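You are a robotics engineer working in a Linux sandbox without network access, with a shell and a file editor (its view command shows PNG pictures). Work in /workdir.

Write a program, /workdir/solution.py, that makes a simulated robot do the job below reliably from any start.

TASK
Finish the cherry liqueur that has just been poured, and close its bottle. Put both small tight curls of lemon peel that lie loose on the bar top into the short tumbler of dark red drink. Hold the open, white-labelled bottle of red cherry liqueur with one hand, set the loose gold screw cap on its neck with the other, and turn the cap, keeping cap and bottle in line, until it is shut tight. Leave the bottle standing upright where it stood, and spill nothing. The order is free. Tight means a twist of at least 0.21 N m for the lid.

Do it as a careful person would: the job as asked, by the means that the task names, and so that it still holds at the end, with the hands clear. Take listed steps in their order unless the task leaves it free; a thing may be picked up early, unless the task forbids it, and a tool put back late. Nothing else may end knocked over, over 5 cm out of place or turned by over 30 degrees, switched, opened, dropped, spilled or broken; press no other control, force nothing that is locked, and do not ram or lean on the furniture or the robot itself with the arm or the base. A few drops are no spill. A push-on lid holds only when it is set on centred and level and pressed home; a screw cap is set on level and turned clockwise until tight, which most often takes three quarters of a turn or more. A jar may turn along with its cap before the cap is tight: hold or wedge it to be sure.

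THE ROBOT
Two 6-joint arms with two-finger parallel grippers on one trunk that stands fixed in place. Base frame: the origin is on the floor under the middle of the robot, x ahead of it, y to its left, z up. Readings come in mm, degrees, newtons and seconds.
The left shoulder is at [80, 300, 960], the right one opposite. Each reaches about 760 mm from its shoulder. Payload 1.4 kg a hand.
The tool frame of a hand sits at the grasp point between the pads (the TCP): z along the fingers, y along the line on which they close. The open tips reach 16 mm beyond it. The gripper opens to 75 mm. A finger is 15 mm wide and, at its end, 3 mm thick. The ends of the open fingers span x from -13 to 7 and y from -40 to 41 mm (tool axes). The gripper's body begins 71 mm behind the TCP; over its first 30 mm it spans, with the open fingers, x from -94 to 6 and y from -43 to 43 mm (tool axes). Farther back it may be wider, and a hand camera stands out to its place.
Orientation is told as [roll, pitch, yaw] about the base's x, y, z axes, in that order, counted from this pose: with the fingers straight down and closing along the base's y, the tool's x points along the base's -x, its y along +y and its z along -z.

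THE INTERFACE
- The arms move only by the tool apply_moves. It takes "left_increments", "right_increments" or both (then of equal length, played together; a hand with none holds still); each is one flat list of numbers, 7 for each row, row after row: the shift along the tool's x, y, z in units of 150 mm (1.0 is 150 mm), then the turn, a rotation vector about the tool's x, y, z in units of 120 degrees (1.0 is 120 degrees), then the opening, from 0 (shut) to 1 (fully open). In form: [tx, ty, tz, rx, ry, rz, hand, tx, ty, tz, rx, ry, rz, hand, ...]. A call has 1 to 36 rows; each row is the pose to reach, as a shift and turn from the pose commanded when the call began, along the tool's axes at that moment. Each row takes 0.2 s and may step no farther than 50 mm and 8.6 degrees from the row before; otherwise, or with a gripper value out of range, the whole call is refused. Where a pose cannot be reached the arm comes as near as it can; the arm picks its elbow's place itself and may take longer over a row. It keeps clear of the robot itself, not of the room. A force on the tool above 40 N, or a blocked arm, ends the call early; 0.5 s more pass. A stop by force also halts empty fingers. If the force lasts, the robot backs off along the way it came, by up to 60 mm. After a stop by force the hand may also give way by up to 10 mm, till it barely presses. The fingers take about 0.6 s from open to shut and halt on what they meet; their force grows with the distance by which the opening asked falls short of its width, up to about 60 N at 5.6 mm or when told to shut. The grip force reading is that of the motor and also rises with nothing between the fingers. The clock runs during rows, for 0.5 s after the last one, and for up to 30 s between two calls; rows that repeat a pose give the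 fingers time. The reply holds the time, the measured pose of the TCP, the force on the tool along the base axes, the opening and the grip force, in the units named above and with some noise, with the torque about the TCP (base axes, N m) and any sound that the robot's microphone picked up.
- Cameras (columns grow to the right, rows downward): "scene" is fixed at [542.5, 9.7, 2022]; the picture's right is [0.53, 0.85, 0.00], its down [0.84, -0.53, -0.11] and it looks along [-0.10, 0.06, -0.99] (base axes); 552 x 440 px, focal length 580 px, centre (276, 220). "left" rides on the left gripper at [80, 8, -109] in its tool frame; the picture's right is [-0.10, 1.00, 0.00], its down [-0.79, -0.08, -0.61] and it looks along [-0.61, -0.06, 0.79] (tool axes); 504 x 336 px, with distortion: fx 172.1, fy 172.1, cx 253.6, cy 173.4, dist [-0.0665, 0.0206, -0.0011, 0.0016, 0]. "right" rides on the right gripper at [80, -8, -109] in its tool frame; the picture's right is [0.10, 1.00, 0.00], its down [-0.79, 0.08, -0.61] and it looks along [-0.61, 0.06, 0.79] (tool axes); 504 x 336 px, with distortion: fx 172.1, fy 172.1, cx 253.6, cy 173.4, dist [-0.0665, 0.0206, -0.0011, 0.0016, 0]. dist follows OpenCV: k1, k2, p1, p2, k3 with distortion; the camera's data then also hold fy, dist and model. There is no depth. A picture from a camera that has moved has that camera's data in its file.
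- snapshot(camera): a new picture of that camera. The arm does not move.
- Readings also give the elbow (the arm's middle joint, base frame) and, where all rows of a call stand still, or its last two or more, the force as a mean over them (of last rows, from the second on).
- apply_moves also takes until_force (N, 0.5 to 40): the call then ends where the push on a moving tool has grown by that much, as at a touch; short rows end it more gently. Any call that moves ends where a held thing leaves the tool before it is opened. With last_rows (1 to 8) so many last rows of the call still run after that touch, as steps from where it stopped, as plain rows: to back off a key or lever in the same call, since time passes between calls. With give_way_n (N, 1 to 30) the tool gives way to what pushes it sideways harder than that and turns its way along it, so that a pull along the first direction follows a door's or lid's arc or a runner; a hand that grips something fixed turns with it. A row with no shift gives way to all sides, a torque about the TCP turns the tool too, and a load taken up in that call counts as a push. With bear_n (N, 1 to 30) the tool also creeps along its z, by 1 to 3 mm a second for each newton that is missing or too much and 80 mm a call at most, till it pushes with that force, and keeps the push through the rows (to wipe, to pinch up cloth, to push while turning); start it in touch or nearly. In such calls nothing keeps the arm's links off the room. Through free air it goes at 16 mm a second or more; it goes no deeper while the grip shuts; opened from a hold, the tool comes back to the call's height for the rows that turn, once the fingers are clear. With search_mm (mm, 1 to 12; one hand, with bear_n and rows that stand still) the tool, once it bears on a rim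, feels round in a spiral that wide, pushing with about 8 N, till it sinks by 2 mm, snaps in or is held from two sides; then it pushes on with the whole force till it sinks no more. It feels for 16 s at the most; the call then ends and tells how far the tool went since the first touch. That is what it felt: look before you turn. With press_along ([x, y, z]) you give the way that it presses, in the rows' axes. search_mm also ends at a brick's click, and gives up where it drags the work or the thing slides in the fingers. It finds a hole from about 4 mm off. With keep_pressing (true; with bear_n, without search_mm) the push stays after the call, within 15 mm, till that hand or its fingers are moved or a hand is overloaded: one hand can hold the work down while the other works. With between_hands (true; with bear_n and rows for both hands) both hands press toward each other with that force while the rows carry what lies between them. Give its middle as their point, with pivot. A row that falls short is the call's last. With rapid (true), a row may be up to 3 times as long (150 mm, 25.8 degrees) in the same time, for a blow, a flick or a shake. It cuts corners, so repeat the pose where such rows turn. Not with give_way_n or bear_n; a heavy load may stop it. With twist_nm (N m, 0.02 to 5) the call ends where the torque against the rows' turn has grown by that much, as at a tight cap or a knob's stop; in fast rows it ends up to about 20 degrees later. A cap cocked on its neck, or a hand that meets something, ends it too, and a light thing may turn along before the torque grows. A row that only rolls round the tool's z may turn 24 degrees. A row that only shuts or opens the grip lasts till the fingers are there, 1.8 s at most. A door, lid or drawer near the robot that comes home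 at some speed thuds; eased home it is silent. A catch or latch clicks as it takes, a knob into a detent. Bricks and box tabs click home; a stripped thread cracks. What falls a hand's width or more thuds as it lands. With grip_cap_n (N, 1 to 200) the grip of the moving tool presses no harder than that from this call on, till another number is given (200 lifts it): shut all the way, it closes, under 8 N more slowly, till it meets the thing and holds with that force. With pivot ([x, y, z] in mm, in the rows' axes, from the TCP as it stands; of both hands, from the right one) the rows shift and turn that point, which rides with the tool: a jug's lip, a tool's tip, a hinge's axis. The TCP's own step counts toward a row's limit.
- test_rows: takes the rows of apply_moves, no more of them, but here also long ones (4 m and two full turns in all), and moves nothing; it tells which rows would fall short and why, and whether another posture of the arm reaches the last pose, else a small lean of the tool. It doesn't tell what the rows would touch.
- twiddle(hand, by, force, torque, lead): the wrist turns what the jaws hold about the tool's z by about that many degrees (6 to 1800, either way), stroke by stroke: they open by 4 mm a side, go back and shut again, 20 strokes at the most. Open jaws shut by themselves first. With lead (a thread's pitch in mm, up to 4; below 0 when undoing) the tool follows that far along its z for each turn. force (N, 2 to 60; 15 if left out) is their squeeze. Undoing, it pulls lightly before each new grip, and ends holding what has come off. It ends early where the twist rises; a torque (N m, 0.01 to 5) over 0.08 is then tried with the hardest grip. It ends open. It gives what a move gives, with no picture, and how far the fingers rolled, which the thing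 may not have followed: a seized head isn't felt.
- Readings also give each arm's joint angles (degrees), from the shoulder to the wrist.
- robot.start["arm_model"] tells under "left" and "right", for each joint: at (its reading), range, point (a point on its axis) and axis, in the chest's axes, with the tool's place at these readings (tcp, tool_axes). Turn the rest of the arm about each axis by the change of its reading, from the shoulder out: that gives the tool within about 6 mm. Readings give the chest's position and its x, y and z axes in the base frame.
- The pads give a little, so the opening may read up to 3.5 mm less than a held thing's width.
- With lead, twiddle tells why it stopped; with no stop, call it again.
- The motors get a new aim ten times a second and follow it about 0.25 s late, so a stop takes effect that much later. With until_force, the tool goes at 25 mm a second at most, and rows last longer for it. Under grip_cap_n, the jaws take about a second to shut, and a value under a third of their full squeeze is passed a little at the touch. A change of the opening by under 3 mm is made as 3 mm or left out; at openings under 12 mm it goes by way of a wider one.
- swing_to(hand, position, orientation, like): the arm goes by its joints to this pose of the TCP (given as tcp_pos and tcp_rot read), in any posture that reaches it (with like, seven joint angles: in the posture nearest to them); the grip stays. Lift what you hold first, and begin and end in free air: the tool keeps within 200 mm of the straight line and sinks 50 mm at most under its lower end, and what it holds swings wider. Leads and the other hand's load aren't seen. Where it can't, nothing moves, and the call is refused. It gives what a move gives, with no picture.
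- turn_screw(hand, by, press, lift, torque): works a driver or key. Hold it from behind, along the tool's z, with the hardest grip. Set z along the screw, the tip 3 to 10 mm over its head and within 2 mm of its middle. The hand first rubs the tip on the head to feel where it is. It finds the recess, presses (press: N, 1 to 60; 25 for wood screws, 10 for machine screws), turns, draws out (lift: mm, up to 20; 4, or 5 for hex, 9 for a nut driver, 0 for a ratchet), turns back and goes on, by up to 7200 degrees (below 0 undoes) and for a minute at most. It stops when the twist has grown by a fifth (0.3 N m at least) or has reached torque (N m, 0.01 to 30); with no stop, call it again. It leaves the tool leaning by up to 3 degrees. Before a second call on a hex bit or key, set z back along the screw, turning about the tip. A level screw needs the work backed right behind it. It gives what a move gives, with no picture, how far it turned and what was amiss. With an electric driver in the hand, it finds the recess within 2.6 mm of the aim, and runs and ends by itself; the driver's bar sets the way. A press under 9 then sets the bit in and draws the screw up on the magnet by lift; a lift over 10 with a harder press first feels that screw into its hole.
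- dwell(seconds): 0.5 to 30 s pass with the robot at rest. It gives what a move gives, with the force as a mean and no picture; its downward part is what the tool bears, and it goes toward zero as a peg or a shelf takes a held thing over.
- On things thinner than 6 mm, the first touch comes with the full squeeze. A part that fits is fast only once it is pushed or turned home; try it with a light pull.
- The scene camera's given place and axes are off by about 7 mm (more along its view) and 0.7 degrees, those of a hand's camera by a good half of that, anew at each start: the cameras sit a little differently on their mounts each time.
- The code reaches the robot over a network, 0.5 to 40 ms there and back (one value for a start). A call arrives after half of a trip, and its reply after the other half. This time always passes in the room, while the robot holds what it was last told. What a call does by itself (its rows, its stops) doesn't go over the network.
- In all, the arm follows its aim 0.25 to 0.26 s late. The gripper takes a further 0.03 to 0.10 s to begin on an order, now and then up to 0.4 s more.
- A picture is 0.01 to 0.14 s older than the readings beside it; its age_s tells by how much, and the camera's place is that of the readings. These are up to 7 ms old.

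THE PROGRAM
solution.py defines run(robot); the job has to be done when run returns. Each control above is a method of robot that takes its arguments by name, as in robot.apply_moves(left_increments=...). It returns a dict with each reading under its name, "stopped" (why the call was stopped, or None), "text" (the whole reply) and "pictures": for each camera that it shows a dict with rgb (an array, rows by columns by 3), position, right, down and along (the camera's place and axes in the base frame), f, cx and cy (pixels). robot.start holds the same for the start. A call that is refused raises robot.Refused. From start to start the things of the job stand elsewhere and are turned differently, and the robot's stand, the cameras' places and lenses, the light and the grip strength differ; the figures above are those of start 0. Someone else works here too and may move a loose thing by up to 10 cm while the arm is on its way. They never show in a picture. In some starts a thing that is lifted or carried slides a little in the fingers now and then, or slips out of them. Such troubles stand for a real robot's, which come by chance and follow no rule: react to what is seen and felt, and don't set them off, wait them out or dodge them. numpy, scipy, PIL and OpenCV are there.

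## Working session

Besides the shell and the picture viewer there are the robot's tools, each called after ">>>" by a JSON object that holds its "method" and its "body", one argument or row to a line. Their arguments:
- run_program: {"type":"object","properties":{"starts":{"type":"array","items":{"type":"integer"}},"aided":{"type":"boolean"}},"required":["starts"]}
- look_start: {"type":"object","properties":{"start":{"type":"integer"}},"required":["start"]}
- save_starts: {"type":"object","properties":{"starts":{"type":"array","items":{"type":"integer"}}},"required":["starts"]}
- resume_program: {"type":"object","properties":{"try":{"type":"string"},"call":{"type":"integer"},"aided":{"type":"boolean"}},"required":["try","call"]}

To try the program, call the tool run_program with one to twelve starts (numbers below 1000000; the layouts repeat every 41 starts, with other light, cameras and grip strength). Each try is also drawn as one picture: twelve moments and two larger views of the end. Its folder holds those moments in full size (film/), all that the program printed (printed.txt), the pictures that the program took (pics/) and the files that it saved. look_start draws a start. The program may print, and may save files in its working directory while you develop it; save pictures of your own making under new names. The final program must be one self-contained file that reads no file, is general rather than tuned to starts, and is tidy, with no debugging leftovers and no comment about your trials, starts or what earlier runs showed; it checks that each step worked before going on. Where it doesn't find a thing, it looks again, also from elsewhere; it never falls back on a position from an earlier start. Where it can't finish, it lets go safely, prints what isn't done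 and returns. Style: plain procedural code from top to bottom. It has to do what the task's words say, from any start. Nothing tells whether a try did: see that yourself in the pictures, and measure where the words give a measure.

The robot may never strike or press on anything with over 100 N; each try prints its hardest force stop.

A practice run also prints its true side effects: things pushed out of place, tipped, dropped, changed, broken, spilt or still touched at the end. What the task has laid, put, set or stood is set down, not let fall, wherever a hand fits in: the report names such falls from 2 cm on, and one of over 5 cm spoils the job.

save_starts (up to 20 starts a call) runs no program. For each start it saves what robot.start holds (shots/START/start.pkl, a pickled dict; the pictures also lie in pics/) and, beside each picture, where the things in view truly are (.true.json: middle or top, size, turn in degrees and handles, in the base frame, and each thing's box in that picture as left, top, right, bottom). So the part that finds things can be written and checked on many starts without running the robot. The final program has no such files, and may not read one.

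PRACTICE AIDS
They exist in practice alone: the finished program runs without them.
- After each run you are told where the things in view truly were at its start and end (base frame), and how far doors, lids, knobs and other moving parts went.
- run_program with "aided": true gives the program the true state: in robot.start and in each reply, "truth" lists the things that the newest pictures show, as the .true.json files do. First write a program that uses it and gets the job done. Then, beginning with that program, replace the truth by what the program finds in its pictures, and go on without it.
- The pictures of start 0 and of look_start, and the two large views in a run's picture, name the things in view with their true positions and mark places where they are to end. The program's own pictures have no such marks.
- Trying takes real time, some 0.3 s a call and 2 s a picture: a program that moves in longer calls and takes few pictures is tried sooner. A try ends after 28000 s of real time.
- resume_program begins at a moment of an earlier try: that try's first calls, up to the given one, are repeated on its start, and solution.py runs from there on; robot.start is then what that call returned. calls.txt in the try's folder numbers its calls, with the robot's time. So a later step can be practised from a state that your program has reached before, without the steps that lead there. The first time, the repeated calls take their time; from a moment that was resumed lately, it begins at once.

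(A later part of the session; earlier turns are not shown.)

```bash
cd /workdir/dev; cat p1_*.py p2_*.py
```

```text
"""Put two lemon curls into the tumbler and screw the cap onto the liqueur bottle.

Lengths are in mm, angles in degrees, places in the robot's base frame.
"""
import cv2
import numpy as np
from scipy.optimize import least_squares
from scipy.spatial.transform import Rotation

# The robot.
HANDS = ("left", "right")
CAMERAS = HANDS + ("scene",)
SIDE = {"left": 1.0, "right": -1.0}
OTHER = {"left": "right", "right": "left"}
JOINT_LOW = np.array([-140.0, -65, 22, -84, 10, -112])
JOINT_HIGH = np.array([160.0, 112, 168, 84, 170, 112])
FINGERS_DOWN = np.diag([-1.0, 1.0, -1.0])
WRIST_TO_TCP = np.array([44.0, 0.0, 166.25])
FULL_OPENING = 75.0
CAMERA_PLACE = np.array([80.0, 8.0, -109.0])
CAMERA_TILT = 37.7
# Edges of the left gripper as its camera sees them: both ends, and the way from dark to light.
FINGER_EDGES = np.array([[[8.9, 37.5, -50], [8.9, 37.5, -5], [0, -1, 0]],
                         [[8.9, 56.7, -50], [8.9, 44.6, -22], [0, 1, 0]],
                         [[8.9, 40.4, -14], [8.9, 39.9, 8], [0, 1, 0]],
                         [[-36.7, 37.5, -30], [-10.2, 37.5, 10], [0, -1, 0]]])
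BODY_EDGE = np.array([[[-0.5, -17, -71], [-0.5, 0, -71], [-0.7, 0, 0.7]]])
GRIPPER_EDGES = np.vstack([FINGER_EDGES, FINGER_EDGES * [1, -1, 1], BODY_EDGE, BODY_EDGE])
GRIPPER_MIDDLE = np.array([0.0, 0.0, -35.0])
DITHER = np.array([0.5, 1.1, -1.3, 1.2, 0.7, 0.7])
STIFFNESS = np.array([80, 80, 80, 11.4, 10.3, 10])    # of the joints, in N m per radian
# Likely size and mean of a hand camera's errors: its arm's six joint offsets, the TCP's
# error in the first posture, and the camera's shift and turn on its mount.
ERROR_SPREAD = np.array([0.4, 0.25, 0.3, 2.3, 1.5, 2.3, 1.6, 1.6, 1.6, 1.9, 2.1, 3.8, 0.32, 0.2, 0.2])
ERROR_MEAN = np.array([0, 0, 0, 0, 0, 0, -1.0, 0, 0, 0, -0.5, 0.8, 0.5, 0, 0])

# The bar and the things on it. Profiles are (height over the bar, radius).
BAR_Z = 920.0
STRIP_DEPTH = 280.0
BOTTLE_PROFILE = np.array([[0, 36], [105, 36], [120, 34.5], [135, 30], [160, 20.5],
                           [182, 13.5], [195, 12.5], [253, 12.5]])
BOTTLE_HEIGHT = 253.0
BOTTLE_WEIGHT = 6.0    # N
TUMBLER_PROFILE = np.array([[0, 36.5], [92, 38.5]])
TUMBLER_HEIGHT = 92.0
DRINK_HEIGHT = 26.5
CAP_RADIUS = 16.0
CAP_HEIGHT = 22.0
CURL_RADIUS = 8.0
UP = np.array([0.0, 0.0, 1.0])

# Grips: the point of the tool where the thing sits, and how wide the fingers open for it.
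PINCH_POINT = np.array([0.5, 0.0, 7.0])
CAP_POINT = np.array([0.0, 0.0, 2.0])
NECK_POINT = np.array([0.0, 0.0, 4.0])
CURL_OPENING = 44.0
CAP_OPENING = 54.0
NECK_OPENING = 60.0
NECK_GRIP_HEIGHT = 190.0
CARRY_LIFT = 14.0
CARRY_TILT = 2.5
# Heights of the cap's middle: over the neck, on its rim, and slipped over it.
HOVER_HEIGHT = 277.0
RIM_HEIGHT = 264.0
SEATED_HEIGHT = 249.0
TIGHT_TWIST = 0.21    # N m
# How poorly a curl is held, by the angle from the fingers' closing line to its axis.
CURL_GRIP_COST = np.array([[0, 50], [10, 40], [20, 12], [30, 10], [42, 12], [60, 20], [70, 5], [80, 0], [100, 0],
                           [110, 5], [120, 35], [140, 40], [150, 22], [158, 22], [170, 50]])
# A picture scores over this for a glass that is there, and under it for one that is not.
GLASS_SCORE = {"bottle": 1.5, "tumbler": 1.2}
# For each thing the squeeze in N, and the least and greatest width of a good grip.
GRIPS = {"curl": (4, 10, 36), "cap": (30, 26, 35), "bottle": (200, 18, 30)}

# Poses for the survey (see front_pose), and how much they vary when it is repeated.
SURVEY = np.array([[-70, 190, 45, 50, 15], [0, 150, -15, 25, -30], [130, 290, 30, 38, 15],
                   [210, 250, -15, 45, -20], [200, 150, 15, 40, 0], [90, 150, 20, 70, 0]])
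SURVEY_PLAY = np.array([50, 30, 12, 8, 10])

MOST_TRIES = 6
MOST_ROUNDS = 20

arms = {}    # per hand: commanded joints, opening, calibration
world = {}   # the robot, its last reply, the bar's edge and the things found


# ---------------------------------------------------------------- kinematics

def turn(axis, angle):
    """Rotation matrices about axis 0, 1 or 2."""
    angle = np.radians(angle)
    matrix = np.zeros(np.shape(angle) + (3, 3))
    i, j = (axis + 1) % 3, (axis + 2) % 3
    matrix[..., axis, axis] = 1
    matrix[..., i, i] = matrix[..., j, j] = np.cos(angle)
    matrix[..., j, i] = np.sin(angle)
    matrix[..., i, j] = -np.sin(angle)
    return matrix


def aim(yaw, pitch, roll=0.0):
    """Tool axes with the fingers raised by pitch from straight down, toward yaw."""
    return turn(2, yaw) @ turn(1, -np.asarray(pitch)) @ FINGERS_DOWN @ turn(2, roll)


def rotation_vector(matrix):
    return Rotation.from_matrix(matrix).as_rotvec(degrees=True)


def heading(vector):
    return np.degrees(np.arctan2(vector[..., 1], vector[..., 0]))


def direction(angle):
    return turn(2, angle)[..., 0]


def length(vector):
    return np.linalg.norm(vector, axis=-1)


def at_height(place, height):
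    """The point over place at this height over the bar."""
    return np.asarray(place) * [1, 1, 0] + UP * (BAR_Z + np.asarray(height)[..., None])


def arm_base(hand):
    return np.array([60.0, 300.0 * SIDE[hand], 960.0]) + arms[hand]["shift"]


def bearing(hand, place):
    return heading(place - arm_base(hand))


def chain(hand, joints):
    """TCP, tool axes and centres of the links' bulk for joint angles (..., 6)."""
    q = np.moveaxis(joints, -1, 0)
    swing = turn(2, -SIDE[hand] * q[0])
    shoulder = arm_base(hand) + 20 * swing[..., 0]
    elbow = shoulder + 264 * (swing @ turn(1, q[1]))[..., 2]
    forearm = swing @ turn(1, q[1] + q[2])
    crank = elbow - 60 * forearm[..., 0]
    knuckle = crank + 245 * forearm[..., 2]
    link = swing @ turn(1, q[1] + q[2] + q[3])
    wrist = knuckle + 74 * link[..., 2]
    axes = link @ turn(0, SIDE[hand] * (90 - q[4])) @ turn(2, -SIDE[hand] * q[5])
    bulk = [shoulder + (elbow - shoulder) * k for k in (0.55, 0.78, 1)]
    bulk += [crank + (knuckle - crank) * k for k in np.linspace(0, 1, 6)]
    bulk += [(knuckle + wrist) / 2, wrist, wrist - 55 * link[..., 0]]
    return wrist + axes @ WRIST_TO_TCP, axes, np.stack(bulk, -2)


def tool_pose(hand, joints):
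    return chain(hand, joints)[:2]


def solve_joints(hand, place, axes):
    """Joint angles for tool poses; NaN where the arm is too short."""
    wrist = place - axes @ WRIST_TO_TCP - arm_base(hand)
    swing = heading(wrist)
    local = turn(2, -swing) @ axes
    bend = -np.degrees(np.arcsin(np.clip(local[..., 1, 2], -1, 1)))
    pitch = (np.degrees(np.arctan2(local[..., 0, 2], local[..., 2, 2])) + 60) % 360 - 60
    roll = heading((turn(0, -bend) @ turn(1, -pitch) @ local)[..., 0])
    out = length(wrist[..., :2]) - 20 - 74 * np.sin(np.radians(pitch))
    high = wrist[..., 2] - 74 * np.cos(np.radians(pitch))
    forearm = np.hypot(245, 60)
    cosine = (out ** 2 + high ** 2 - 264 ** 2 - forearm ** 2) / (2 * 264 * forearm)
    fold = np.arccos(np.where(np.abs(cosine) <= 1, cosine, np.nan))
    shoulder = np.degrees(np.arctan2(out, high)
                          - np.arctan2(forearm * np.sin(fold), 264 + forearm * cosine))
    elbow = np.degrees(fold + np.arctan2(60, 245))
    side = SIDE[hand]
    return np.stack([-side * swing, shoulder, elbow, pitch - shoulder - elbow,
                     90 - side * bend, -side * roll], -1)


def in_range(hand, joints):
    read = joints - arms[hand]["offset"]
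    return ((read >= JOINT_LOW) & (read <= JOINT_HIGH)).all(-1)


def flex(joints):
    """How far the joints give under the arm's own weight, unseen by the motors."""
    upper, fore, link = np.moveaxis(np.radians(np.cumsum(joints[..., 1:4], -1)), -1, 0)
    bend, none = np.radians(joints[..., 4]), np.zeros_like(link)
    return np.stack([none, 0.21 * np.sin(upper) + 0.05 * np.sin(fore), 0.21 * np.sin(fore),
                     0.5 * np.sin(link), -0.28 * np.cos(bend) * np.cos(link), none], -1)


def motor_pose(hand, joints):
    """The tool's pose as the robot reckons it for these joint angles."""
    return tool_pose(hand, joints - flex(joints))


def sag(hand, joints, weight):
    """How far the joints give way under a weight at the TCP."""
    nudged = tool_pose(hand, joints[..., None, :] + 0.1 * np.eye(6))[0]
    levers = (nudged[..., 2] - tool_pose(hand, joints)[0][..., 2:]) / np.radians(0.1) / 1000
    return np.degrees(weight * levers / STIFFNESS)


def read_joints(hand):
    """The joints' angles but for their offsets, from the TCP reading, which is finer than their own."""
    reply = world["reply"]
    axes = Rotation.from_euler("xyz", reply[hand + "_tcp_rot"], degrees=True).as_matrix()
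    joints = solve_joints(hand, reply[hand + "_tcp_pos"] + arms[hand]["shift"], axes @ FINGERS_DOWN)
    coarse = np.delete(reply[hand + "_joint angles"], 2)
    joints = joints if np.abs(joints - coarse).max() < 1 else coarse
    return joints + flex(joints)


def true_joints(hand):
    return read_joints(hand) + arms[hand]["offset"]


def true_pose(hand):
    return tool_pose(hand, true_joints(hand))


def aimed_joints(hand):
    return arms[hand]["command"] + arms[hand]["offset"]


# ----------------------------------------------------------------- clearance

def finger_points(opening):
    """Points on the outline of both fingers, in tool axes."""
    points = []
    for z, top in ((15, -4), (6, -10), (-4, -18), (-17, -29), (-30, -41), (-44, -59), (-58, -92)):
        thickness = 3 + (15 - z) * 0.27
        for side in (-1, 1):
            inner, outer = side * opening / 2, side * (opening / 2 + thickness)
            points += [[6, inner, z], [6, outer, z], [top, inner, z],
                       [(top + 6) / 2, (inner + outer) / 2, z]]
    return np.array(points)


def arm_spheres(hand, joints, opening):
    """Centres and radii of spheres that stand for the arm; the fingers come first."""
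    place, axes, bulk = chain(hand, joints)
    fingers = finger_points(opening)
    body = [[x, y, z, 8] for x in (-86, -58, -30, -2) for y in (-35, -12, 12, 35) for z in (-72, -93)]
    body += [[-44, 0, z, 33] for z in (-110, -135)]
    body += [[x, 0, -114, 7] for x in (5, 25, 45, 62)] + [[83, 8 * SIDE[hand], -112, 19]]
    body = np.array(body, float)
    local = np.vstack([fingers, body[:, :3]])
    centres = place[..., None, :] + local @ np.swapaxes(axes, -1, -2)
    radii = np.concatenate([np.zeros(len(fingers)), body[:, 3], np.full(bulk.shape[-2], 40.0)])
    return np.concatenate([centres, bulk], -2), radii


def corner_distance(a, b):
    """Signed distance to the quadrant a < 0, b < 0."""
    return np.hypot(np.maximum(a, 0), np.maximum(b, 0)) + np.minimum(np.maximum(a, b), 0)


def depth_on_bar(place):
    return place @ direction(world["bar_heading"]) - world["bar_edge"]


def thing_distance(name, place, points):
    radial = length(points[..., :2] - place[:2])
    height = points[..., 2] - BAR_Z
    if name == "bottle":
        return corner_distance(radial - np.interp(height, *BOTTLE_PROFILE.T), height - BOTTLE_HEIGHT - 4)
    if name == "tumbler":
        wall = np.abs(radial - np.interp(height, *TUMBLER_PROFILE.T)) - 1.5
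        return np.minimum(corner_distance(wall, height - TUMBLER_HEIGHT),
                          corner_distance(radial - 35, height - DRINK_HEIGHT))
    return corner_distance(radial - CAP_RADIUS, height - CAP_HEIGHT)


def clearance(hand, joints, opening, ignore=(), things=None, partner=None):
    """Least distance of the arm from the room, the things, the other arm and its own first axis.

    ignore names things to leave out; "bar" in it lets the fingers alone touch the bar.
    partner gives the other arm's joints in place of its present ones.
    """
    points, radii = arm_spheres(hand, joints, opening)
    depth, height = depth_on_bar(points), points[..., 2] - BAR_Z
    gap = corner_distance(-depth, height)
    if "bar" in ignore:
        gap[..., radii == 0] = np.inf
    gap = np.minimum(gap, corner_distance(world["free_depth"] - depth, height - 310))
    gap = np.minimum(gap, corner_distance(points[..., 0] - 205, height + 10))
    gap = np.minimum(gap, length(points[..., :2]) - 70)
    for name, place in (world["things"] if things is None else things).items():
        if name not in ignore:
            gap = np.minimum(gap, thing_distance(name, place, points))
    wrist_out = ((points[..., -2, :] - arm_base(hand)) * direction(-SIDE[hand] * joints[..., 0])).sum(-1)
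    gap = np.minimum((gap - radii).min(-1), wrist_out - 45)
    other = OTHER[hand]
    if other not in ignore:
        theirs, their_radii = arm_spheres(other, aimed_joints(other) if partner is None else partner,
                                          arms[other]["opening"])
        square = (points ** 2).sum(-1)[..., None] + (theirs ** 2).sum(-1) - 2 * points @ theirs.T
        apart = (np.sqrt(np.maximum(square, 0)) - their_radii).min(-1) - radii
        gap = np.minimum(gap, apart.min(-1) - 10)
    return gap


# -------------------------------------------------------------------- motion

def spaced(hand, path, step):
    """The joint path after its first point, cut into rows of at most step."""
    rows = []
    for start, end in zip(path[:-1], path[1:]):
        places, axes = tool_pose(hand, np.linspace(start, end, 9))
        turned = length(rotation_vector(np.swapaxes(axes[:-1], 1, 2) @ axes[1:])).max()
        count = 8 * max(length(np.diff(places, axis=0)).max() / step, turned / 7.5)
        rows += list(np.linspace(start, end, int(count) + 2)[1:])
    return np.array(rows)


def follow(hand, path, step=40.0, **options):
    """Move through true joint angles. Returns the reason if the move was stopped."""
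    arm = arms[hand]
    if not np.isfinite(path).all():
        return "out of reach"
    rows = spaced(hand, np.vstack([arm["command"], np.asarray(path) - arm["offset"]]), step)
    for first in range(0, len(rows), 36):
        part = rows[first:first + 36]
        origin, frame = motor_pose(hand, arm["command"])
        places, axes = motor_pose(hand, part)
        increments = np.column_stack([(places - origin) @ frame / 150,
                                      rotation_vector(frame.T @ axes) / 120,
                                      np.full(len(part), arm["asked"] / FULL_OPENING)])
        world["reply"] = world["robot"].apply_moves(
            **{hand + "_increments": increments.ravel().tolist()}, **options)
        arm["command"] = part[-1]
        if world["reply"]["stopped"] or "out of reach" in world["reply"]["text"]:
            arm["command"] = read_joints(hand)
            return world["reply"]["stopped"] or "out of reach"
    return None


def rocking(sizes):
    """Swings to and fro that keep the joints from sticking, one row for each size."""
    return (sizes * (-1) ** np.arange(len(sizes)))[:, None] * DITHER


def shake(hand, joints):
    """Rock the joints about their aim, less and less, so that friction lets them settle there."""
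    return follow(hand, joints + rocking(np.append(np.linspace(1.3, 0.3, 14), 0)))


def settle(hand, joints, tolerance=1.5):
    """Bring the arm truly to joints, making up for its friction and sag."""
    goal, target = tool_pose(hand, joints)[0], joints
    for _ in range(3):
        stopped = shake(hand, target)
        if stopped or length(true_pose(hand)[0] - goal) < tolerance:
            return stopped
        target = target + np.clip(joints - true_joints(hand), -1, 1)
    return None


def straight(hand, place, axes=None):
    """Joint path that takes the TCP to place on a straight line."""
    origin, frame = tool_pose(hand, aimed_joints(hand))
    swing = np.zeros(3) if axes is None else rotation_vector(frame.T @ axes)
    share = np.linspace(0, 1, 2 + int(max(length(place - origin) / 25, length(swing) / 7)))[1:, None]
    return solve_joints(hand, origin + share * (place - origin),
                        frame @ Rotation.from_rotvec(share * swing, degrees=True).as_matrix())


def set_grip(hand, opening, force=None):
    """Open or shut the fingers and return the width that they reach."""
    arms[hand]["asked"] = opening
    follow(hand, [aimed_joints(hand)], **({} if force is None else {"grip_cap_n": force}))
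    arms[hand]["opening"] = world["reply"][hand + "_gripper_width"]
    return arms[hand]["opening"]


def begin(robot):
    world.update(robot=robot, reply=robot.start, things={}, curl_axes={}, free_depth=0.0, deepest=STRIP_DEPTH + 25, calibrated=False,
                 errors={camera: ERROR_MEAN * (camera in HANDS) for camera in CAMERAS},
                 surveys=0, last_goal=None, curls_added=0, capped=False, tight=False, home=None, bottle_turn=0.0)
    for hand in HANDS:
        arms[hand] = {"offset": np.zeros(6), "shift": np.zeros(3),
                      "asked": FULL_OPENING, "opening": FULL_OPENING,
                      "load": None, "source": None, "way_out": None, "setbacks": []}
        arms[hand]["command"] = arms[hand]["first_joints"] = read_joints(hand)
        arms[hand]["first_place"] = true_pose(hand)[0]


# ------------------------------------------------------------------- cameras

def project(view, points):
    """Pixel columns and rows of points; NaN for those behind the camera or far off its axis."""
    local = (points - view["place"]) @ view["axes"].T
    ahead = np.where(local[..., 2] > 0.4 * length(local), local[..., 2], np.nan)
    x, y = local[..., 0] / ahead, local[..., 1] / ahead
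    k1, k2, p1, p2, k3 = view["distortion"]
    square = x * x + y * y
    scale = 1 + square * (k1 + square * (k2 + square * k3))
    bent = np.stack([x * scale + 2 * p1 * x * y + p2 * (square + 2 * x * x),
                     y * scale + 2 * p2 * x * y + p1 * (square + 2 * y * y)], -1)
    return bent * np.diag(view["lens"])[:2] + view["lens"][:2, 2]


def camera_rays(view, pixels):
    """Unit rays through pixels, in the camera's axes."""
    flat = cv2.undistortPointsIter(np.asarray(pixels, float).reshape(-1, 1, 2), view["lens"],
                                   view["distortion"], None, None, (3, 20, 1e-9)).reshape(-1, 2)
    rays = np.column_stack([flat, np.ones(len(flat))])
    return rays / length(rays)[:, None]


def sample(image, pixels):
    """The image's values at pixels; NaN outside it."""
    flat = np.nan_to_num(pixels.reshape(-1, 2), nan=-9.0).astype(np.float32)
    padded = np.pad(flat, ((0, -len(flat) % 1024), (0, 0))).reshape(-1, 1024, 2)
    values = cv2.remap(image, padded, None, cv2.INTER_LINEAR, borderValue=(np.nan,) * 4)
    return values.reshape(-1, *image.shape[2:])[:len(flat)].reshape(*pixels.shape[:-1], *image.shape[2:])


def values_at(view, image, points):
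    return sample(image, project(view, points))


def balanced(rgb):
    """The picture without its colour cast; most of the room is grey."""
    tint = np.median(((rgb + 2) / (rgb[..., 1:2] + 2)).reshape(-1, 3), axis=0)
    return np.minimum(rgb * (tint.max() / tint), 255) * (tint[1] / tint.max())


def make_view(camera, picture):
    rough = np.array([picture["right"], picture["down"], picture["along"]], float)
    lens = np.array([[picture["f"], 0, picture["cx"] - 0.5],
                     [0, picture.get("fy", picture["f"]), picture["cy"] - 0.5], [0, 0, 1]])
    view = {"camera": camera, "rgb": balanced(np.asarray(picture["rgb"], np.float32)), "lens": lens,
            "distortion": np.array(picture.get("dist", np.zeros(5)), float),
            "place": np.array(picture["position"], float),
            "axes": Rotation.from_matrix(rough).as_matrix()}
    view["shade"] = np.log(view["rgb"].mean(-1) + 12)
    return view


def find_mat(views, angles, distances, gaps):
    """Heading and distance of the bar's front edge, told by the pale mat behind the dark strip."""
    scores = np.zeros((len(angles), len(distances)))
    for row, angle in enumerate(angles):
        normal = direction(angle)
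        line = (BAR_Z * UP + (distances + STRIP_DEPTH)[:, None, None] * normal
                + np.arange(-900.0, 900, 15)[:, None] * direction(angle + 90))
        steps = [values_at(view, view["shade"], line + gap * normal)
                 - values_at(view, view["shade"], line - gap * normal) for view in views for gap in gaps]
        scores[row] = np.nansum(np.clip(steps, -1, 1), axis=(0, 2))
    row, column = np.unravel_index(scores.argmax(), scores.shape)
    return angles[row], distances[column]


def find_bar(view):
    angle, distance = find_mat([view], np.arange(-70, 70, 2.0), np.arange(170, 720, 10.0), (20, 60))
    return find_mat([view], angle + np.arange(-3, 3, 0.25), distance + np.arange(-25, 25, 1.0), (3, 6))
```

```bash
cd /workdir/dev; cat p3_*.py p4_*.py
```

```text
# ------------------------------------------------------------------ planning

def grid(*ranges):
    """All combinations of the ranges' values, one flat array for each range."""
    return [values.ravel().astype(float) for values in np.meshgrid(*ranges, indexing="ij")]


def span(a, b):
    """Roughly how far the arm sweeps between two sets of joint angles."""
    return length((a - b) * [8, 7, 5, 3, 3, 1.5])


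def choose(hand, paths, costs, opening, least, ample, **options):
    """Index and total cost of the best of paths (n, poses, 6), or (None, inf).

    A path must keep least clear of everything; each mm short of ample adds 1 to its cost.
    Paths that end near a pose where something went wrong cost more.
    """
    costs = costs + sum(10 * (span(paths[:, -1], pose) < 100) for pose in arms[hand]["setbacks"])
    usable = np.flatnonzero(in_range(hand, paths).all(-1))
    usable = usable[np.argsort(costs[usable], kind="stable")]
    best, lowest = None, np.inf
    size = max(1, 200 // paths.shape[1])
    for first in range(0, len(usable), size):
        part = usable[first:first + size]
        if costs[part[0]] >= lowest:
            break
        gaps = clearance(hand, paths[part], opening, **options).min(-1)
        totals = np.where(gaps >= least, costs[part] + np.maximum(ample - gaps, 0), np.inf)
        if totals.min() < lowest:
            best, lowest = part[totals.argmin()], totals.min()
    return best, lowest


def route(hand, goal):
    """Joint path from the arm's pose to goal through free air, or None.

    Trees of free moves grow from both ends till they meet. A load stays over the bar if it can.
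    """
    start, opening, loaded = aimed_joints(hand), arms[hand]["opening"], arms[hand]["load"] is not None
    ends = clearance(hand, np.array([start, goal]), opening)
    brink = min(25, *(depth_on_bar(tool_pose(hand, np.array([start, goal]))[0]) - 3))
    random = np.random.default_rng(0)

    def advance(a, b):
        line = np.linspace(a, b, 3 + int(span(a, b) / 14))
        need = np.minimum(ends[0] - 2 + 0.12 * span(line, start), ends[1] - 2 + 0.12 * span(line, goal))
        free = clearance(hand, line, opening) >= np.minimum(need, margin)
        free &= (depth_on_bar(tool_pose(hand, line)[0]) >= brink) | (not over_bar)
        return line[:np.argmin(np.append(free, False))], free.all()

    def shortened(path):
        ahead = next(k for k in range(len(path) - 1, 0, -1) if k == 1 or advance(path[0], path[k])[1])
        return [path[ahead], *(shortened(path[ahead:]) if ahead < len(path) - 1 else [])]

    for margin, over_bar, count in ((25, loaded, 100), (12, loaded, 400), (12, False, 600)):
        if advance(start, goal)[1]:
            return [goal]
        trees = [[start]], [[goal]]
        for attempt in range(count):
            spread = random.uniform(0.1, 0.6 + attempt / 150) * np.array([25, 30, 30, 30, 35, 15])
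            target = start + random.uniform() * (goal - start) + spread * random.normal(size=6)
            target = np.clip(target, JOINT_LOW + 6, JOINT_HIGH - 6)
            for tree in trees[::(-1) ** attempt]:
                branch = min(tree, key=lambda path: span(path[-1], target))
                line, met = advance(branch[-1], target)
                if len(line) < 3:
                    break
                target = line[-1 if met else 2 * len(line) // 3]
                tree.append([*branch, line[len(line) // 3], target])
            else:
                if met:
                    return shortened(trees[0][-1] + trees[1][-1][-2::-1])
    return None


def travel(hand, goal):
    """Go to goal through free air. Tells whether the arm got there."""
    path = route(hand, goal)
    if path is None:
        return False
    return follow(hand, [*np.repeat(path, 2, axis=0), goal, goal]) is None


def front_pose(hand, inward, height, yaw, pitch, roll, depth=0.0):
    """Joints for a pose in front of the bar, as like the one asked for as there is room for.

    inward, yaw and roll count toward the robot's middle, from the arm's base and the bar's normal.
    """
    normal, side = direction(world["bar_heading"]), -SIDE[hand]
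    back, shift, rise, tilt = grid(np.arange(0, 420, 20), (-60, 0, 60), (-80, -40, 0, 40), (0, 12, 24))
    places = (at_height(arm_base(hand), height + rise)
              + (depth - back - depth_on_bar(arm_base(hand)))[:, None] * normal
              + (side * (inward + shift))[:, None] * np.cross(UP, normal))
    poses = solve_joints(hand, places, aim(world["bar_heading"] + side * yaw, pitch + tilt, side * roll))
    costs = 0.1 * back + 0.15 * np.abs(shift) + 0.2 * np.abs(rise) + 0.6 * tilt
    best, _ = choose(hand, poses[:, None], costs, arms[hand]["opening"], 20, 40)
    return None if best is None else poses[best]


def park(hand):
    goal = front_pose(hand, -60, 130, 10, 25, 0, depth=-150)
    return goal is not None and travel(hand, goal)


def leave_start(hand):
    """Draw the hand back from the bar and raise it above the bar's top."""
    place, axes = tool_pose(hand, aimed_joints(hand))
    points, radii = arm_spheres(hand, aimed_joints(hand), FULL_OPENING)
    back = np.clip((depth_on_bar(points) + radii).max() + 20, 0, max(place[0] - 228, 0))
    place = place - back * direction(world["bar_heading"])
    for goal in (place, np.maximum(place, [-np.inf, -np.inf, BAR_Z + 50])):
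        path = straight(hand, goal)
        if in_range(hand, path).all():
            follow(hand, path, step=25)


# --------------------------------------------------------------- calibration

def mounted(view, errors):
    """The view with its camera's errors applied; a hand's camera is told in the tool's axes."""
    place, axes = view["mount"]
    return {**view, "place": place + errors[9:12] @ axes,
            "axes": Rotation.from_rotvec(errors[12:], degrees=True).as_matrix() @ axes}


def camera_pose(view, errors):
    """Place and axes of a view's camera, given that camera's errors."""
    own = mounted(view, errors)
    place, axes = own["place"], own["axes"]
    if view["camera"] in HANDS:
        arm = arms[view["camera"]]
        joints = np.array([view["arms"][view["camera"]], arm["first_joints"]]) + errors[:6]
        (tool, first), (frame, _) = tool_pose(view["camera"], joints)
        place, axes = arm["first_place"] + errors[6:9] + tool - first + frame @ place, axes @ frame.T
    return place, axes


def unhidden(view):
    """Mask of the pixels that the robot's arms do not cover."""
    mask = np.ones(view["shade"].shape, np.uint8)
    for hand in HANDS:
        joints = view["arms"][hand] + arms[hand]["offset"]
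        place, axes, bulk = chain(hand, joints)
        fingers = finger_points(view["openings"][hand])
        body = np.column_stack(grid((-94, 6), (-45, 45), (-62, -101, -125)))
        for part in (fingers[fingers[:, 1] < 0], fingers[fingers[:, 1] > 0], body):
            outline = project(view, place + part @ axes.T)
            outline = outline[np.isfinite(outline).all(1)].astype(np.int32)
            if len(outline) > 2:
                cv2.fillConvexPoly(mask, cv2.convexHull(outline), 0)
        if hand != view["camera"]:
            centres = np.vstack([bulk, place + axes @ [-44, 0, -125]])
            for centre, pixel in zip(centres, project(view, centres)):
                if np.isfinite(pixel).all():
                    radius = 45 * view["lens"][0, 0] / ((centre - view["place"]) @ view["axes"][2])
                    cv2.circle(mask, pixel.astype(int).tolist(), int(radius), 0, -1)
    return cv2.erode(mask, np.ones((9, 9))) > 0


def straight_edges(view):
    """For each straight edge in the view, the normal of its plane and its length in pixels."""
    grey = (255 * (view["rgb"].mean(-1) / 255) ** 0.7).astype(np.uint8)
    ends = cv2.createLineSegmentDetector(cv2.LSD_REFINE_STD).detect(grey)[0]
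    ends = np.zeros((0, 2, 2)) if ends is None else ends.reshape(-1, 2, 2)
    sizes = length(ends[:, 0] - ends[:, 1])
    keep = (sizes > 14) & (sample(view["seen"].astype(np.float32), ends.mean(1)) > 0.9)
    if not keep.any():
        return np.zeros((0, 3)), np.zeros(0)
    normals = np.cross(camera_rays(view, ends[keep, 0]), camera_rays(view, ends[keep, 1]))
    return normals / length(normals)[:, None], sizes[keep]


def find_gripper(hand, views):
    """Where the open gripper's middle lies in the axes of its own camera."""
    view = mounted(views[0], ERROR_MEAN)
    shade = cv2.GaussianBlur(np.mean([view["shade"] for view in views], 0), (0, 0), 0.7)
    first, last, lighter = np.moveaxis(GRIPPER_EDGES * [1, SIDE[hand], 1], 1, 0)
    points = np.linspace(first, last, 8)
    best = np.zeros(3)
    for step in (2.0, 0.7, 0.2):
        shifts = best + step * np.column_stack(grid(*[range(-7, 8)] * 3))
        light, dark = (values_at(view, shade, points + shifts[:, None, None] + side * lighter) for side in (0.9, -0.9))
        best = shifts[np.clip(light - dark, -0.6, 0.6).mean((1, 2)).argmax()]
    return view["axes"] @ (GRIPPER_MIDDLE + best - view["place"])


def calibrate(views, marks, widths):
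    """Fit the cameras' errors, the bar's heading and the places of marks to the views.

    The room's straight edges run along, across or upright to the bar; marks are yellow things on it.
    widths are the outlier limits of the successive rounds. Returns the marks' places.
    """
    count = len(ERROR_SPREAD)
    state = np.concatenate([world["errors"][camera] for camera in CAMERAS]
                           + [[world["bar_heading"]], marks[:, :2].ravel()])
    shared = np.arange(3 * count, len(state))
    spread = np.concatenate([ERROR_SPREAD, ERROR_SPREAD, 1.8 * ERROR_SPREAD, np.full(len(shared), 500.0)])
    expected = np.concatenate([ERROR_MEAN, ERROR_MEAN, np.zeros(count), state[shared]])

    def misfit(view, values, pairing=None):
        place, axes = camera_pose(view, values[:count])
        normals, sizes = view["edges"]
        slants = np.degrees(normals @ axes @ turn(2, values[count]))
        places = np.column_stack([values[count + 1:].reshape(-1, 2), marks[:, 2]])
        misses = project({**view, "place": place, "axes": axes}, places)[:, None] - view["blobs"][:, :2]
        if pairing is None:
            near = length(misses) * length(places - place)[:, None] / view["lens"][0, 0] < 25
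            pairing = np.abs(slants).argmin(1), near & (near.sum(1, keepdims=True) == 1)
        slants = slants[np.arange(len(slants)), pairing[0]] / np.hypot(0.4, 16 / sizes)
        misses = [slants, misses[pairing[1]].ravel()]
        if view["camera"] in HANDS:
            own = mounted(view, values[:count])
            misses.append(own["axes"] @ (GRIPPER_MIDDLE - own["place"]) - arms[view["camera"]]["gripper"])
        return np.concatenate(misses), pairing

    for width in widths:
        normal, pull = np.diag(spread ** -2), (expected - state) / spread ** 2
        for view in views:
            used = np.concatenate([count * CAMERAS.index(view["camera"]) + np.arange(count), shared])
            misses, pairing = misfit(view, state[used])
            slopes = np.nan_to_num([(misfit(view, state[used] + step, pairing)[0] - misses) / 0.01
                                    for step in 0.01 * np.eye(len(used))])
            weighted = slopes / (1 + (misses / width) ** 2) ** 2
            normal[np.ix_(used, used)] += weighted @ slopes.T
            pull[used] -= weighted @ misses
        state = state + np.linalg.solve(normal, pull)

    world["errors"] = dict(zip(CAMERAS, state[:3 * count].reshape(3, count)))
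    world["bar_heading"] = state[3 * count]
    for hand, arm in arms.items():
        arm["offset"] = world["errors"][hand][:6]
        arm["shift"] = arm["shift"] + (arm["first_place"] + world["errors"][hand][6:9]
                                       - tool_pose(hand, arm["first_joints"] + arm["offset"])[0])
    for view in views:
        view["place"], view["axes"] = camera_pose(view, world["errors"][view["camera"]])
    return np.column_stack([state[shared[1:]].reshape(-1, 2), marks[:, 2]])
```

```bash
cd /workdir/dev; cat p5_*.py p7_*.py
```

```text
# ------------------------------------------------------------ finding things

def on_plane(view, pixels, height):
    """Where the rays through pixels meet the level at this height over the bar."""
    rays = camera_rays(view, pixels) @ view["axes"]
    return view["place"] + rays * (BAR_Z + height - view["place"][2]) / np.minimum(rays[:, 2:], -1e-3)


def yellow_mask(view):
    """Yellow and golden pixels, with the white glints next to them."""
    red, green, blue = np.moveaxis(cv2.GaussianBlur(view["rgb"], (0, 0), 0.6), -1, 0)
    yellow = np.minimum(red, 1.25 * green) - blue
    mask = (yellow > 0.2 * red + 7) & (green > 0.66 * red)
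    mask &= yellow > 0.25 * cv2.dilate(yellow, np.ones((5, 5)))
    ground = cv2.medianBlur(green.astype(np.uint8), 31).astype(np.float32)
    glint = (green > 1.6 * ground + 20) & (yellow > -5) & (cv2.dilate(mask.astype(np.uint8), np.ones((7, 7))) > 0)
    return cv2.morphologyEx((mask | glint).astype(np.uint8), cv2.MORPH_CLOSE, np.ones((3, 3)))


def yellow_blobs(view):
    """Middle column and row, and size in pixels, of each yellow patch that is wholly in sight."""
    count, labels = cv2.connectedComponents(cv2.dilate(view["yellow"], None))
    hidden = np.pad(~view["seen"][1:-1, 1:-1], 1, constant_values=True)
    blobs = []
    for label in np.setdiff1d(np.arange(1, count), labels[hidden]):
        pixels = np.argwhere((labels == label) & (view["yellow"] > 0))[:, ::-1].astype(np.float32)
        if len(pixels) > 6:
            middle, sides, _ = cv2.minAreaRect(pixels)
            blobs.append([*middle, max(sides) + 1])
    return np.reshape(blobs, (-1, 3))


def nearest_blob(view, place, height):
    """The place on the bar under the view's yellow patch that lies nearest to place."""
    spots = at_height(on_plane(view, view["blobs"][:, :2], height), 0)
    return spots[length(spots - place).argmin()]


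def in_sight(view, points):
    return sample(view["seen"].astype(np.float32), project(view, points)) > 0.9


def behind_bottle(view, places, margin):
    """Whether the bottle stands within margin of the line from the camera to each of places."""
    line = at_height(places, 12)[..., None, :]
    line = line + np.linspace(0, 1, 30)[:, None] ** 1.5 * (view["place"] - line)
    return thing_distance("bottle", world["things"]["bottle"], line).min(-1) < margin


def in_glass(view, pixel):
    """Whether a pixel shows the bottle or the drink, once their places are known."""
    if "tumbler" not in world["things"]:
        return False
    afloat = length((on_plane(view, pixel, DRINK_HEIGHT)[0] - world["things"]["tumbler"])[:2]) < 40
    return afloat or behind_bottle(view, on_plane(view, pixel, 12)[0], 0)


def yellow_things(views, tolerance=9.0):
    """Places of the small yellow things on the dark strip, each with the views that show it."""
    origins, rays, owners = [], [], []
    for index, view in enumerate(views):
        for blob in view["blobs"]:
            offset = on_plane(view, blob[:2], 9)[0] - view["place"]
            size = blob[2] * (offset @ view["axes"][2]) / view["lens"][0, 0]
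            on_strip = -15 < depth_on_bar(view["place"] + offset) < STRIP_DEPTH + 30
            if on_strip and 11 < size < 62 and not in_glass(view, blob[:2]):
                origins.append(view["place"])
                rays.append(offset)
                owners.append(index)
    origins, rays, owners = np.reshape(origins, (-1, 3)), np.reshape(rays, (-1, 3)), np.array(owners)
    found = []
    while len(rays):
        ranges = length(rays)
        across = (np.eye(3) - rays[:, :, None] * rays[:, None] / ranges[:, None, None] ** 2)
        across = across / np.minimum(tolerance * (0.7 + ranges / 1000), 1.5 * tolerance)[:, None, None]

        def support(place):
            return length(np.einsum("nij,nj->ni", across, place - origins)) < 1

        place = max(origins + rays, key=lambda guess: support(guess).sum())
        for _ in range(3):
            near = support(place)
            misses = np.einsum("nij,nj->ni", across[near], origins[near] - place)
            place = place + np.append(np.linalg.lstsq(across[near, :, :2].reshape(-1, 2), misses.ravel())[0], 0)
        found.append((place, np.unique(owners[near])))
        origins, rays, owners = origins[~near], rays[~near], owners[~near]
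    return found


def ring(view, places, radius, height, angles):
    """Points round each of places, at angles from the side that faces the camera."""
    facing = heading(view["place"] - places)
    return at_height(places, height)[..., None, :] + radius * direction(facing[..., None] + np.asarray(angles))


def cap_likeness(place, views):
    """How much of a cap's outline the yellow thing at place fills; a curl fills about half."""
    shares = []
    for view in views:
        points = np.vstack([ring(view, place, 13, 21, np.arange(0, 360, 30)),
                            ring(view, place, 14, 9, np.arange(-75, 76, 25))])
        shares.append(np.nanmean(np.append(values_at(view, view["yellow"].astype(np.float32), points), 0)))
    return np.median(shares)


def cap_on_neck(views, bottle):
    """Whether most views show gold at the top of the bottle."""
    shares = []
    for view in views:
        points = np.vstack([ring(view, bottle, 15, height, np.arange(-60, 61, 20)) for height in (241, 247, 253)])
        if in_sight(view, points).all():
            shares.append(values_at(view, view["yellow"].astype(np.float32), points).mean())
    return bool(shares) and np.median(shares) > 0.3


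def fit_curl(views, place):
    """Heading of the axis of the curl near place, and its middle as the first view shows it."""
    along, across = grid(np.linspace(-1, 1, 25), (-1, 0, 1))
    winding = np.radians(-260 * along)
    ribbon = np.column_stack([12.5 * along + 2.5 * across * (1 - 0.4 * along ** 2),
                              7 * np.sin(winding), CURL_RADIUS + 7 * np.cos(winding)])
    angles = np.arange(0, 180, 5.0)
    ribbons = ribbon @ np.swapaxes(turn(2, angles), 1, 2)
    middles, scores = [], []
    for view in views:
        spot = nearest_blob(view, place, CURL_RADIUS)
        middles.append(around(spot, 1, 4))
        yellow = cv2.GaussianBlur(view["yellow"].astype(np.float32), (0, 0), 0.8)
        scores.append(np.nan_to_num(values_at(view, yellow, middles[-1][:, None, None] + ribbons)).mean(-1))
    best = np.sum(np.max(scores, 1), 0).argmax()
    return angles[best], middles[0][scores[0][:, best].argmax()]


def band_score(name, view, places):
    """How well the view shows the bottle's red foot or the tumbler's dark drink at places; NaN if hidden."""
    if name == "bottle":
        image, radius, height, under = view["redness"], 35.0, 9, (44, 0)
    else:
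        image, radius, height, under = view["darkness"], 34.0, 20, (40, 5)
    arc = np.arange(-60, 61, 20)
    inside = values_at(view, image, ring(view, places, radius - 1, height, arc))
    flanks = values_at(view, image, ring(view, places, radius - 3, height, (-70, 70)))
    ahead = values_at(view, image, ring(view, places, *under, arc))
    beside = values_at(view, image, ring(view, places, radius + 7, height, (-80, 80)))
    front = np.clip((inside - ahead) / 0.25, -1, 1).mean(-1)
    sides = np.clip((flanks - beside) / 0.25, -1, 1)
    score = (front + np.minimum(front, sides.min(-1)) + 0.5 * np.minimum(front, sides.max(-1))) / 2.5
    if name == "bottle":
        return score
    strip = values_at(view, image, strip_places(30, STRIP_DEPTH - 15))
    darker = np.median(inside, -1) - np.median(np.append(strip[np.isfinite(strip)], 0))
    return np.where(behind_bottle(view, places, 12), np.nan, np.minimum(score, 0.5 + darker / 0.3))


def outline_strengths(name, view, places):
    """Strength of the picture's edges along the outline of the thing at places; NaN where hidden."""
    def side(profile, heights, angle):
        return np.concatenate([ring(view, places, np.interp(h, *profile.T), h, [angle]) for h in heights], -2)

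    if name == "bottle":
        steps = [side(BOTTLE_PROFILE, np.linspace(5, 110, 12), angle) for angle in (-83, 83)]
        steps.append(ring(view, places, 35, 3, np.arange(-75, 76, 15)))
        ridges = []
    else:
        steps = [ring(view, places, 33, DRINK_HEIGHT, np.arange(0, 360, 20)),
                 ring(view, places, 33, 14.5, np.arange(-60, 61, 15))]
        ridges = [side(TUMBLER_PROFILE, np.linspace(30, 88, 8), angle) for angle in (-83, 83)]
        ridges.append(ring(view, places, 38.5, TUMBLER_HEIGHT, np.arange(0, 360, 15)))
    strengths = []
    for index, line in enumerate(steps + ridges):
        pixels = project(view, line)
        along = np.gradient(pixels, axis=-2)
        normal = 1.2 * along[..., ::-1] * [1, -1] / (length(along)[..., None] + 1e-6)
        before, on, after = (sample(view["tones"], pixels + k * normal) for k in (-1, 0, 1))
        contrast = length(after - before) if index < len(steps) else length(2 * on - before - after)
        strengths.append(np.minimum(contrast / 0.5, 1))
    return np.concatenate(strengths, -1)


def around(place, step, count):
    """A square of places about place."""
    return place + step * np.column_stack(grid(range(-count, count + 1), range(-count, count + 1), [0]))


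def glass_evidence(name, views, place):
    """How much the views speak for the bottle or tumbler being at place; under 0, against it."""
    evidence = 0.0
    for view in views:
        spots = around(place, 2, 3)
        strengths, band = outline_strengths(name, view, spots), band_score(name, view, spots)
        seen = np.isfinite(strengths).mean()
        if seen > 0.4 and np.isfinite(band).all():
            scores = 2 * np.nansum(strengths, -1) / np.isfinite(strengths).sum(-1) + np.clip(band, 0, 1)
            evidence += seen * (scores.max() - GLASS_SCORE[name])
    return evidence


def find_glass(name, views, places):
    """The likeliest place of the bottle or tumbler, searched from places."""
    def band(spots):
        scores = np.array([band_score(name, view, spots) for view in views])
        return np.nansum(np.maximum(scores, -0.1), 0) / np.maximum(np.isfinite(scores).sum(0), 0.4 * len(views))

    def fit(spots):
        outlines = np.nan_to_num([outline_strengths(name, view, spots) for view in views], nan=0.15)
        return band(spots) + 2 * outlines.mean((0, 2)) - unlikely(spots)

    def unlikely(spots):
        return 0.01 * np.clip(depth_on_bar(spots) - STRIP_DEPTH - 10, 0, 30)

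    spots = places[np.argsort(unlikely(places) - band(places))[:60]]
    for step in (1.5, 0.4):
        spots = around(spots[fit(spots).argmax()], step, 5)
    return spots[fit(spots).argmax()]


def strip_places(step=7.0, deepest=STRIP_DEPTH + 55):
    normal = direction(world["bar_heading"])
    depth, across = grid(np.arange(25, deepest, step), np.arange(-650, 750, step))
    return BAR_Z * UP + (world["bar_edge"] + depth)[:, None] * normal + across[:, None] * np.cross(UP, normal)


def prepare(view):
    """Add to a view what the searches look at."""
    view["seen"] = unhidden(view)
    view["edges"] = straight_edges(view)
    view["yellow"] = yellow_mask(view)
    view["blobs"] = yellow_blobs(view)
    rgb = np.where(view["seen"][..., None], view["rgb"], np.nan).astype(np.float32)
    view["tones"] = np.log(rgb + 12)
    view["darkness"] = -view["tones"].mean(-1)
    view["redness"] = view["tones"][..., 0] - view["tones"][..., 1] - np.maximum(view["tones"][..., 1] - view["tones"][..., 2], 0)


# -------------------------------------------------------------------- looking

def require(condition, trouble):
    if not condition:
        raise RuntimeError(trouble)


def take_view(camera):
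    """A new picture, with the camera's place corrected as far as it is known."""
    view = make_view(camera, world["robot"].snapshot(camera=camera)["pictures"][camera])
    view["arms"] = {hand: read_joints(hand) for hand in HANDS}
    view["openings"] = {hand: arms[hand]["opening"] for hand in HANDS}
    view["mount"] = view["place"], view["axes"]
    if camera in HANDS:
        tool, frame = motor_pose(camera, view["arms"][camera])
        view["mount"] = (view["place"] + arms[camera]["shift"] - tool) @ frame, view["axes"] @ frame
    view["place"], view["axes"] = camera_pose(view, world["errors"][camera])
    prepare(view)
    return view


def survey():
    """Pictures of the bar from both hands in varied poses, and from the scene camera."""
    world["free_depth"] = 0.0
    random = np.random.default_rng(world["surveys"])
    wishes = SURVEY + min(world["surveys"], 1) * SURVEY_PLAY * random.uniform(-1, 1, SURVEY.shape)
    world["surveys"] += 1
    views = []
    for hand in HANDS:
        for wish in wishes:
            goal = front_pose(hand, *wish)
            if goal is not None and travel(hand, goal):
                views.append(take_view(hand))
        park(hand)
    return views + [take_view("scene")]


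def learn_cameras(views):
    for hand in HANDS:
        own = [view for view in views if view["camera"] == hand]
        require(len(own) >= 3, f"the {hand} hand has no room to look round")
        arms[hand]["gripper"] = find_gripper(hand, own)
    calibrate(views, np.zeros((0, 3)), (8, 6, 4, 3, 2))
    marks = [place for place, owners in yellow_things(views, 13) if len(owners) >= 4]
    calibrate(views, np.reshape(marks, (-1, 3)), (8, 5, 3, 2, 2))
    world["bar_edge"] = find_mat(views, [world["bar_heading"]],
                                 world["bar_edge"] + np.arange(-40.0, 41), (3, 6))[1]
    world["calibrated"] = True


def find_things(views):
    """Note where the bottle, the tumbler and the loose cap and curls are."""
    things, places = world["things"], strip_places()
    for name in ("bottle", "tumbler"):
        place = find_glass(name, views, places)
        require(glass_evidence(name, views, place) > 0, f"the {name} is not in sight")
        things[name] = place
        places = places[length(places - things[name]) > 62]
    loose = [(at_height(place, 0), [views[index] for index in owners])
             for place, owners in yellow_things(views) if len(owners) >= 4]
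    things = {name: things[name] for name in ("bottle", "tumbler")}
    for index, (place, showing) in enumerate(sorted(loose, key=lambda pair: -cap_likeness(*pair))):
        if index == 0 and cap_likeness(place, showing) > 0.58:
            things["cap"] = place
        else:
            things[f"curl {index}"] = place
            world["curl_axes"][f"curl {index}"] = fit_curl(showing, place)[0]
    world["things"] = things
    world["capped"] = "cap" not in things and cap_on_neck(views, things["bottle"])
    world["deepest"] = max(world["deepest"], *(depth_on_bar(place) + 30 for place in things.values()))
    world["free_depth"] = world["deepest"]


def confirm(name):
    """Make sure with all cameras that the bottle or tumbler has not been moved."""
    views = [take_view(camera) for camera in CAMERAS]
    require(glass_evidence(name, views, world["things"][name]) >= 0, f"the {name} is no longer where it was")


def plan_look(hand, name, yaw):
    """Joints from which the hand's camera looks down on a small thing from close by, about along yaw."""
    swing, distance, slope, below = grid(range(-60, 61, 15), (150, 180, 220, 260), (45, 35, 25), (18, 28, 8))
    target = at_height(world["things"][name], 10)
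    cameras = target - distance[:, None] * (turn(2, yaw + swing) @ turn(1, slope))[..., 0]
    axes = aim(yaw + swing, 90 - CAMERA_TILT - slope + below)
    poses = solve_joints(hand, cameras - axes @ (CAMERA_PLACE * [1, SIDE[hand], 1]), axes)
    sight = np.linspace(target, cameras, 20)
    gaps = [thing_distance(glass, world["things"][glass], sight) for glass in ("bottle", "tumbler")]
    poses[np.min(gaps, axis=(0, 1)) < 15] = np.nan
    costs = 0.15 * np.abs(swing) + 0.1 * distance + 0.4 * (45 - slope) + 0.25 * np.abs(below - 18)
    best, _ = choose(hand, poses[:, None], costs, arms[hand]["opening"], 15, 30)
    return None if best is None else poses[best]


def locate(name, view):
    """Where the view shows a curl or the cap, near its noted place; None if it is not there."""
    place = world["things"][name]
    if not len(view["blobs"]):
        return None
    spot = nearest_blob(view, place, CAP_HEIGHT / 2)
    if name != "cap":
        axis, spot = fit_curl([view], place)
        if abs((axis - world["curl_axes"][name] + 90) % 180 - 90) > 25:
            return None
    return spot if length(spot - place) < 16 else None
```

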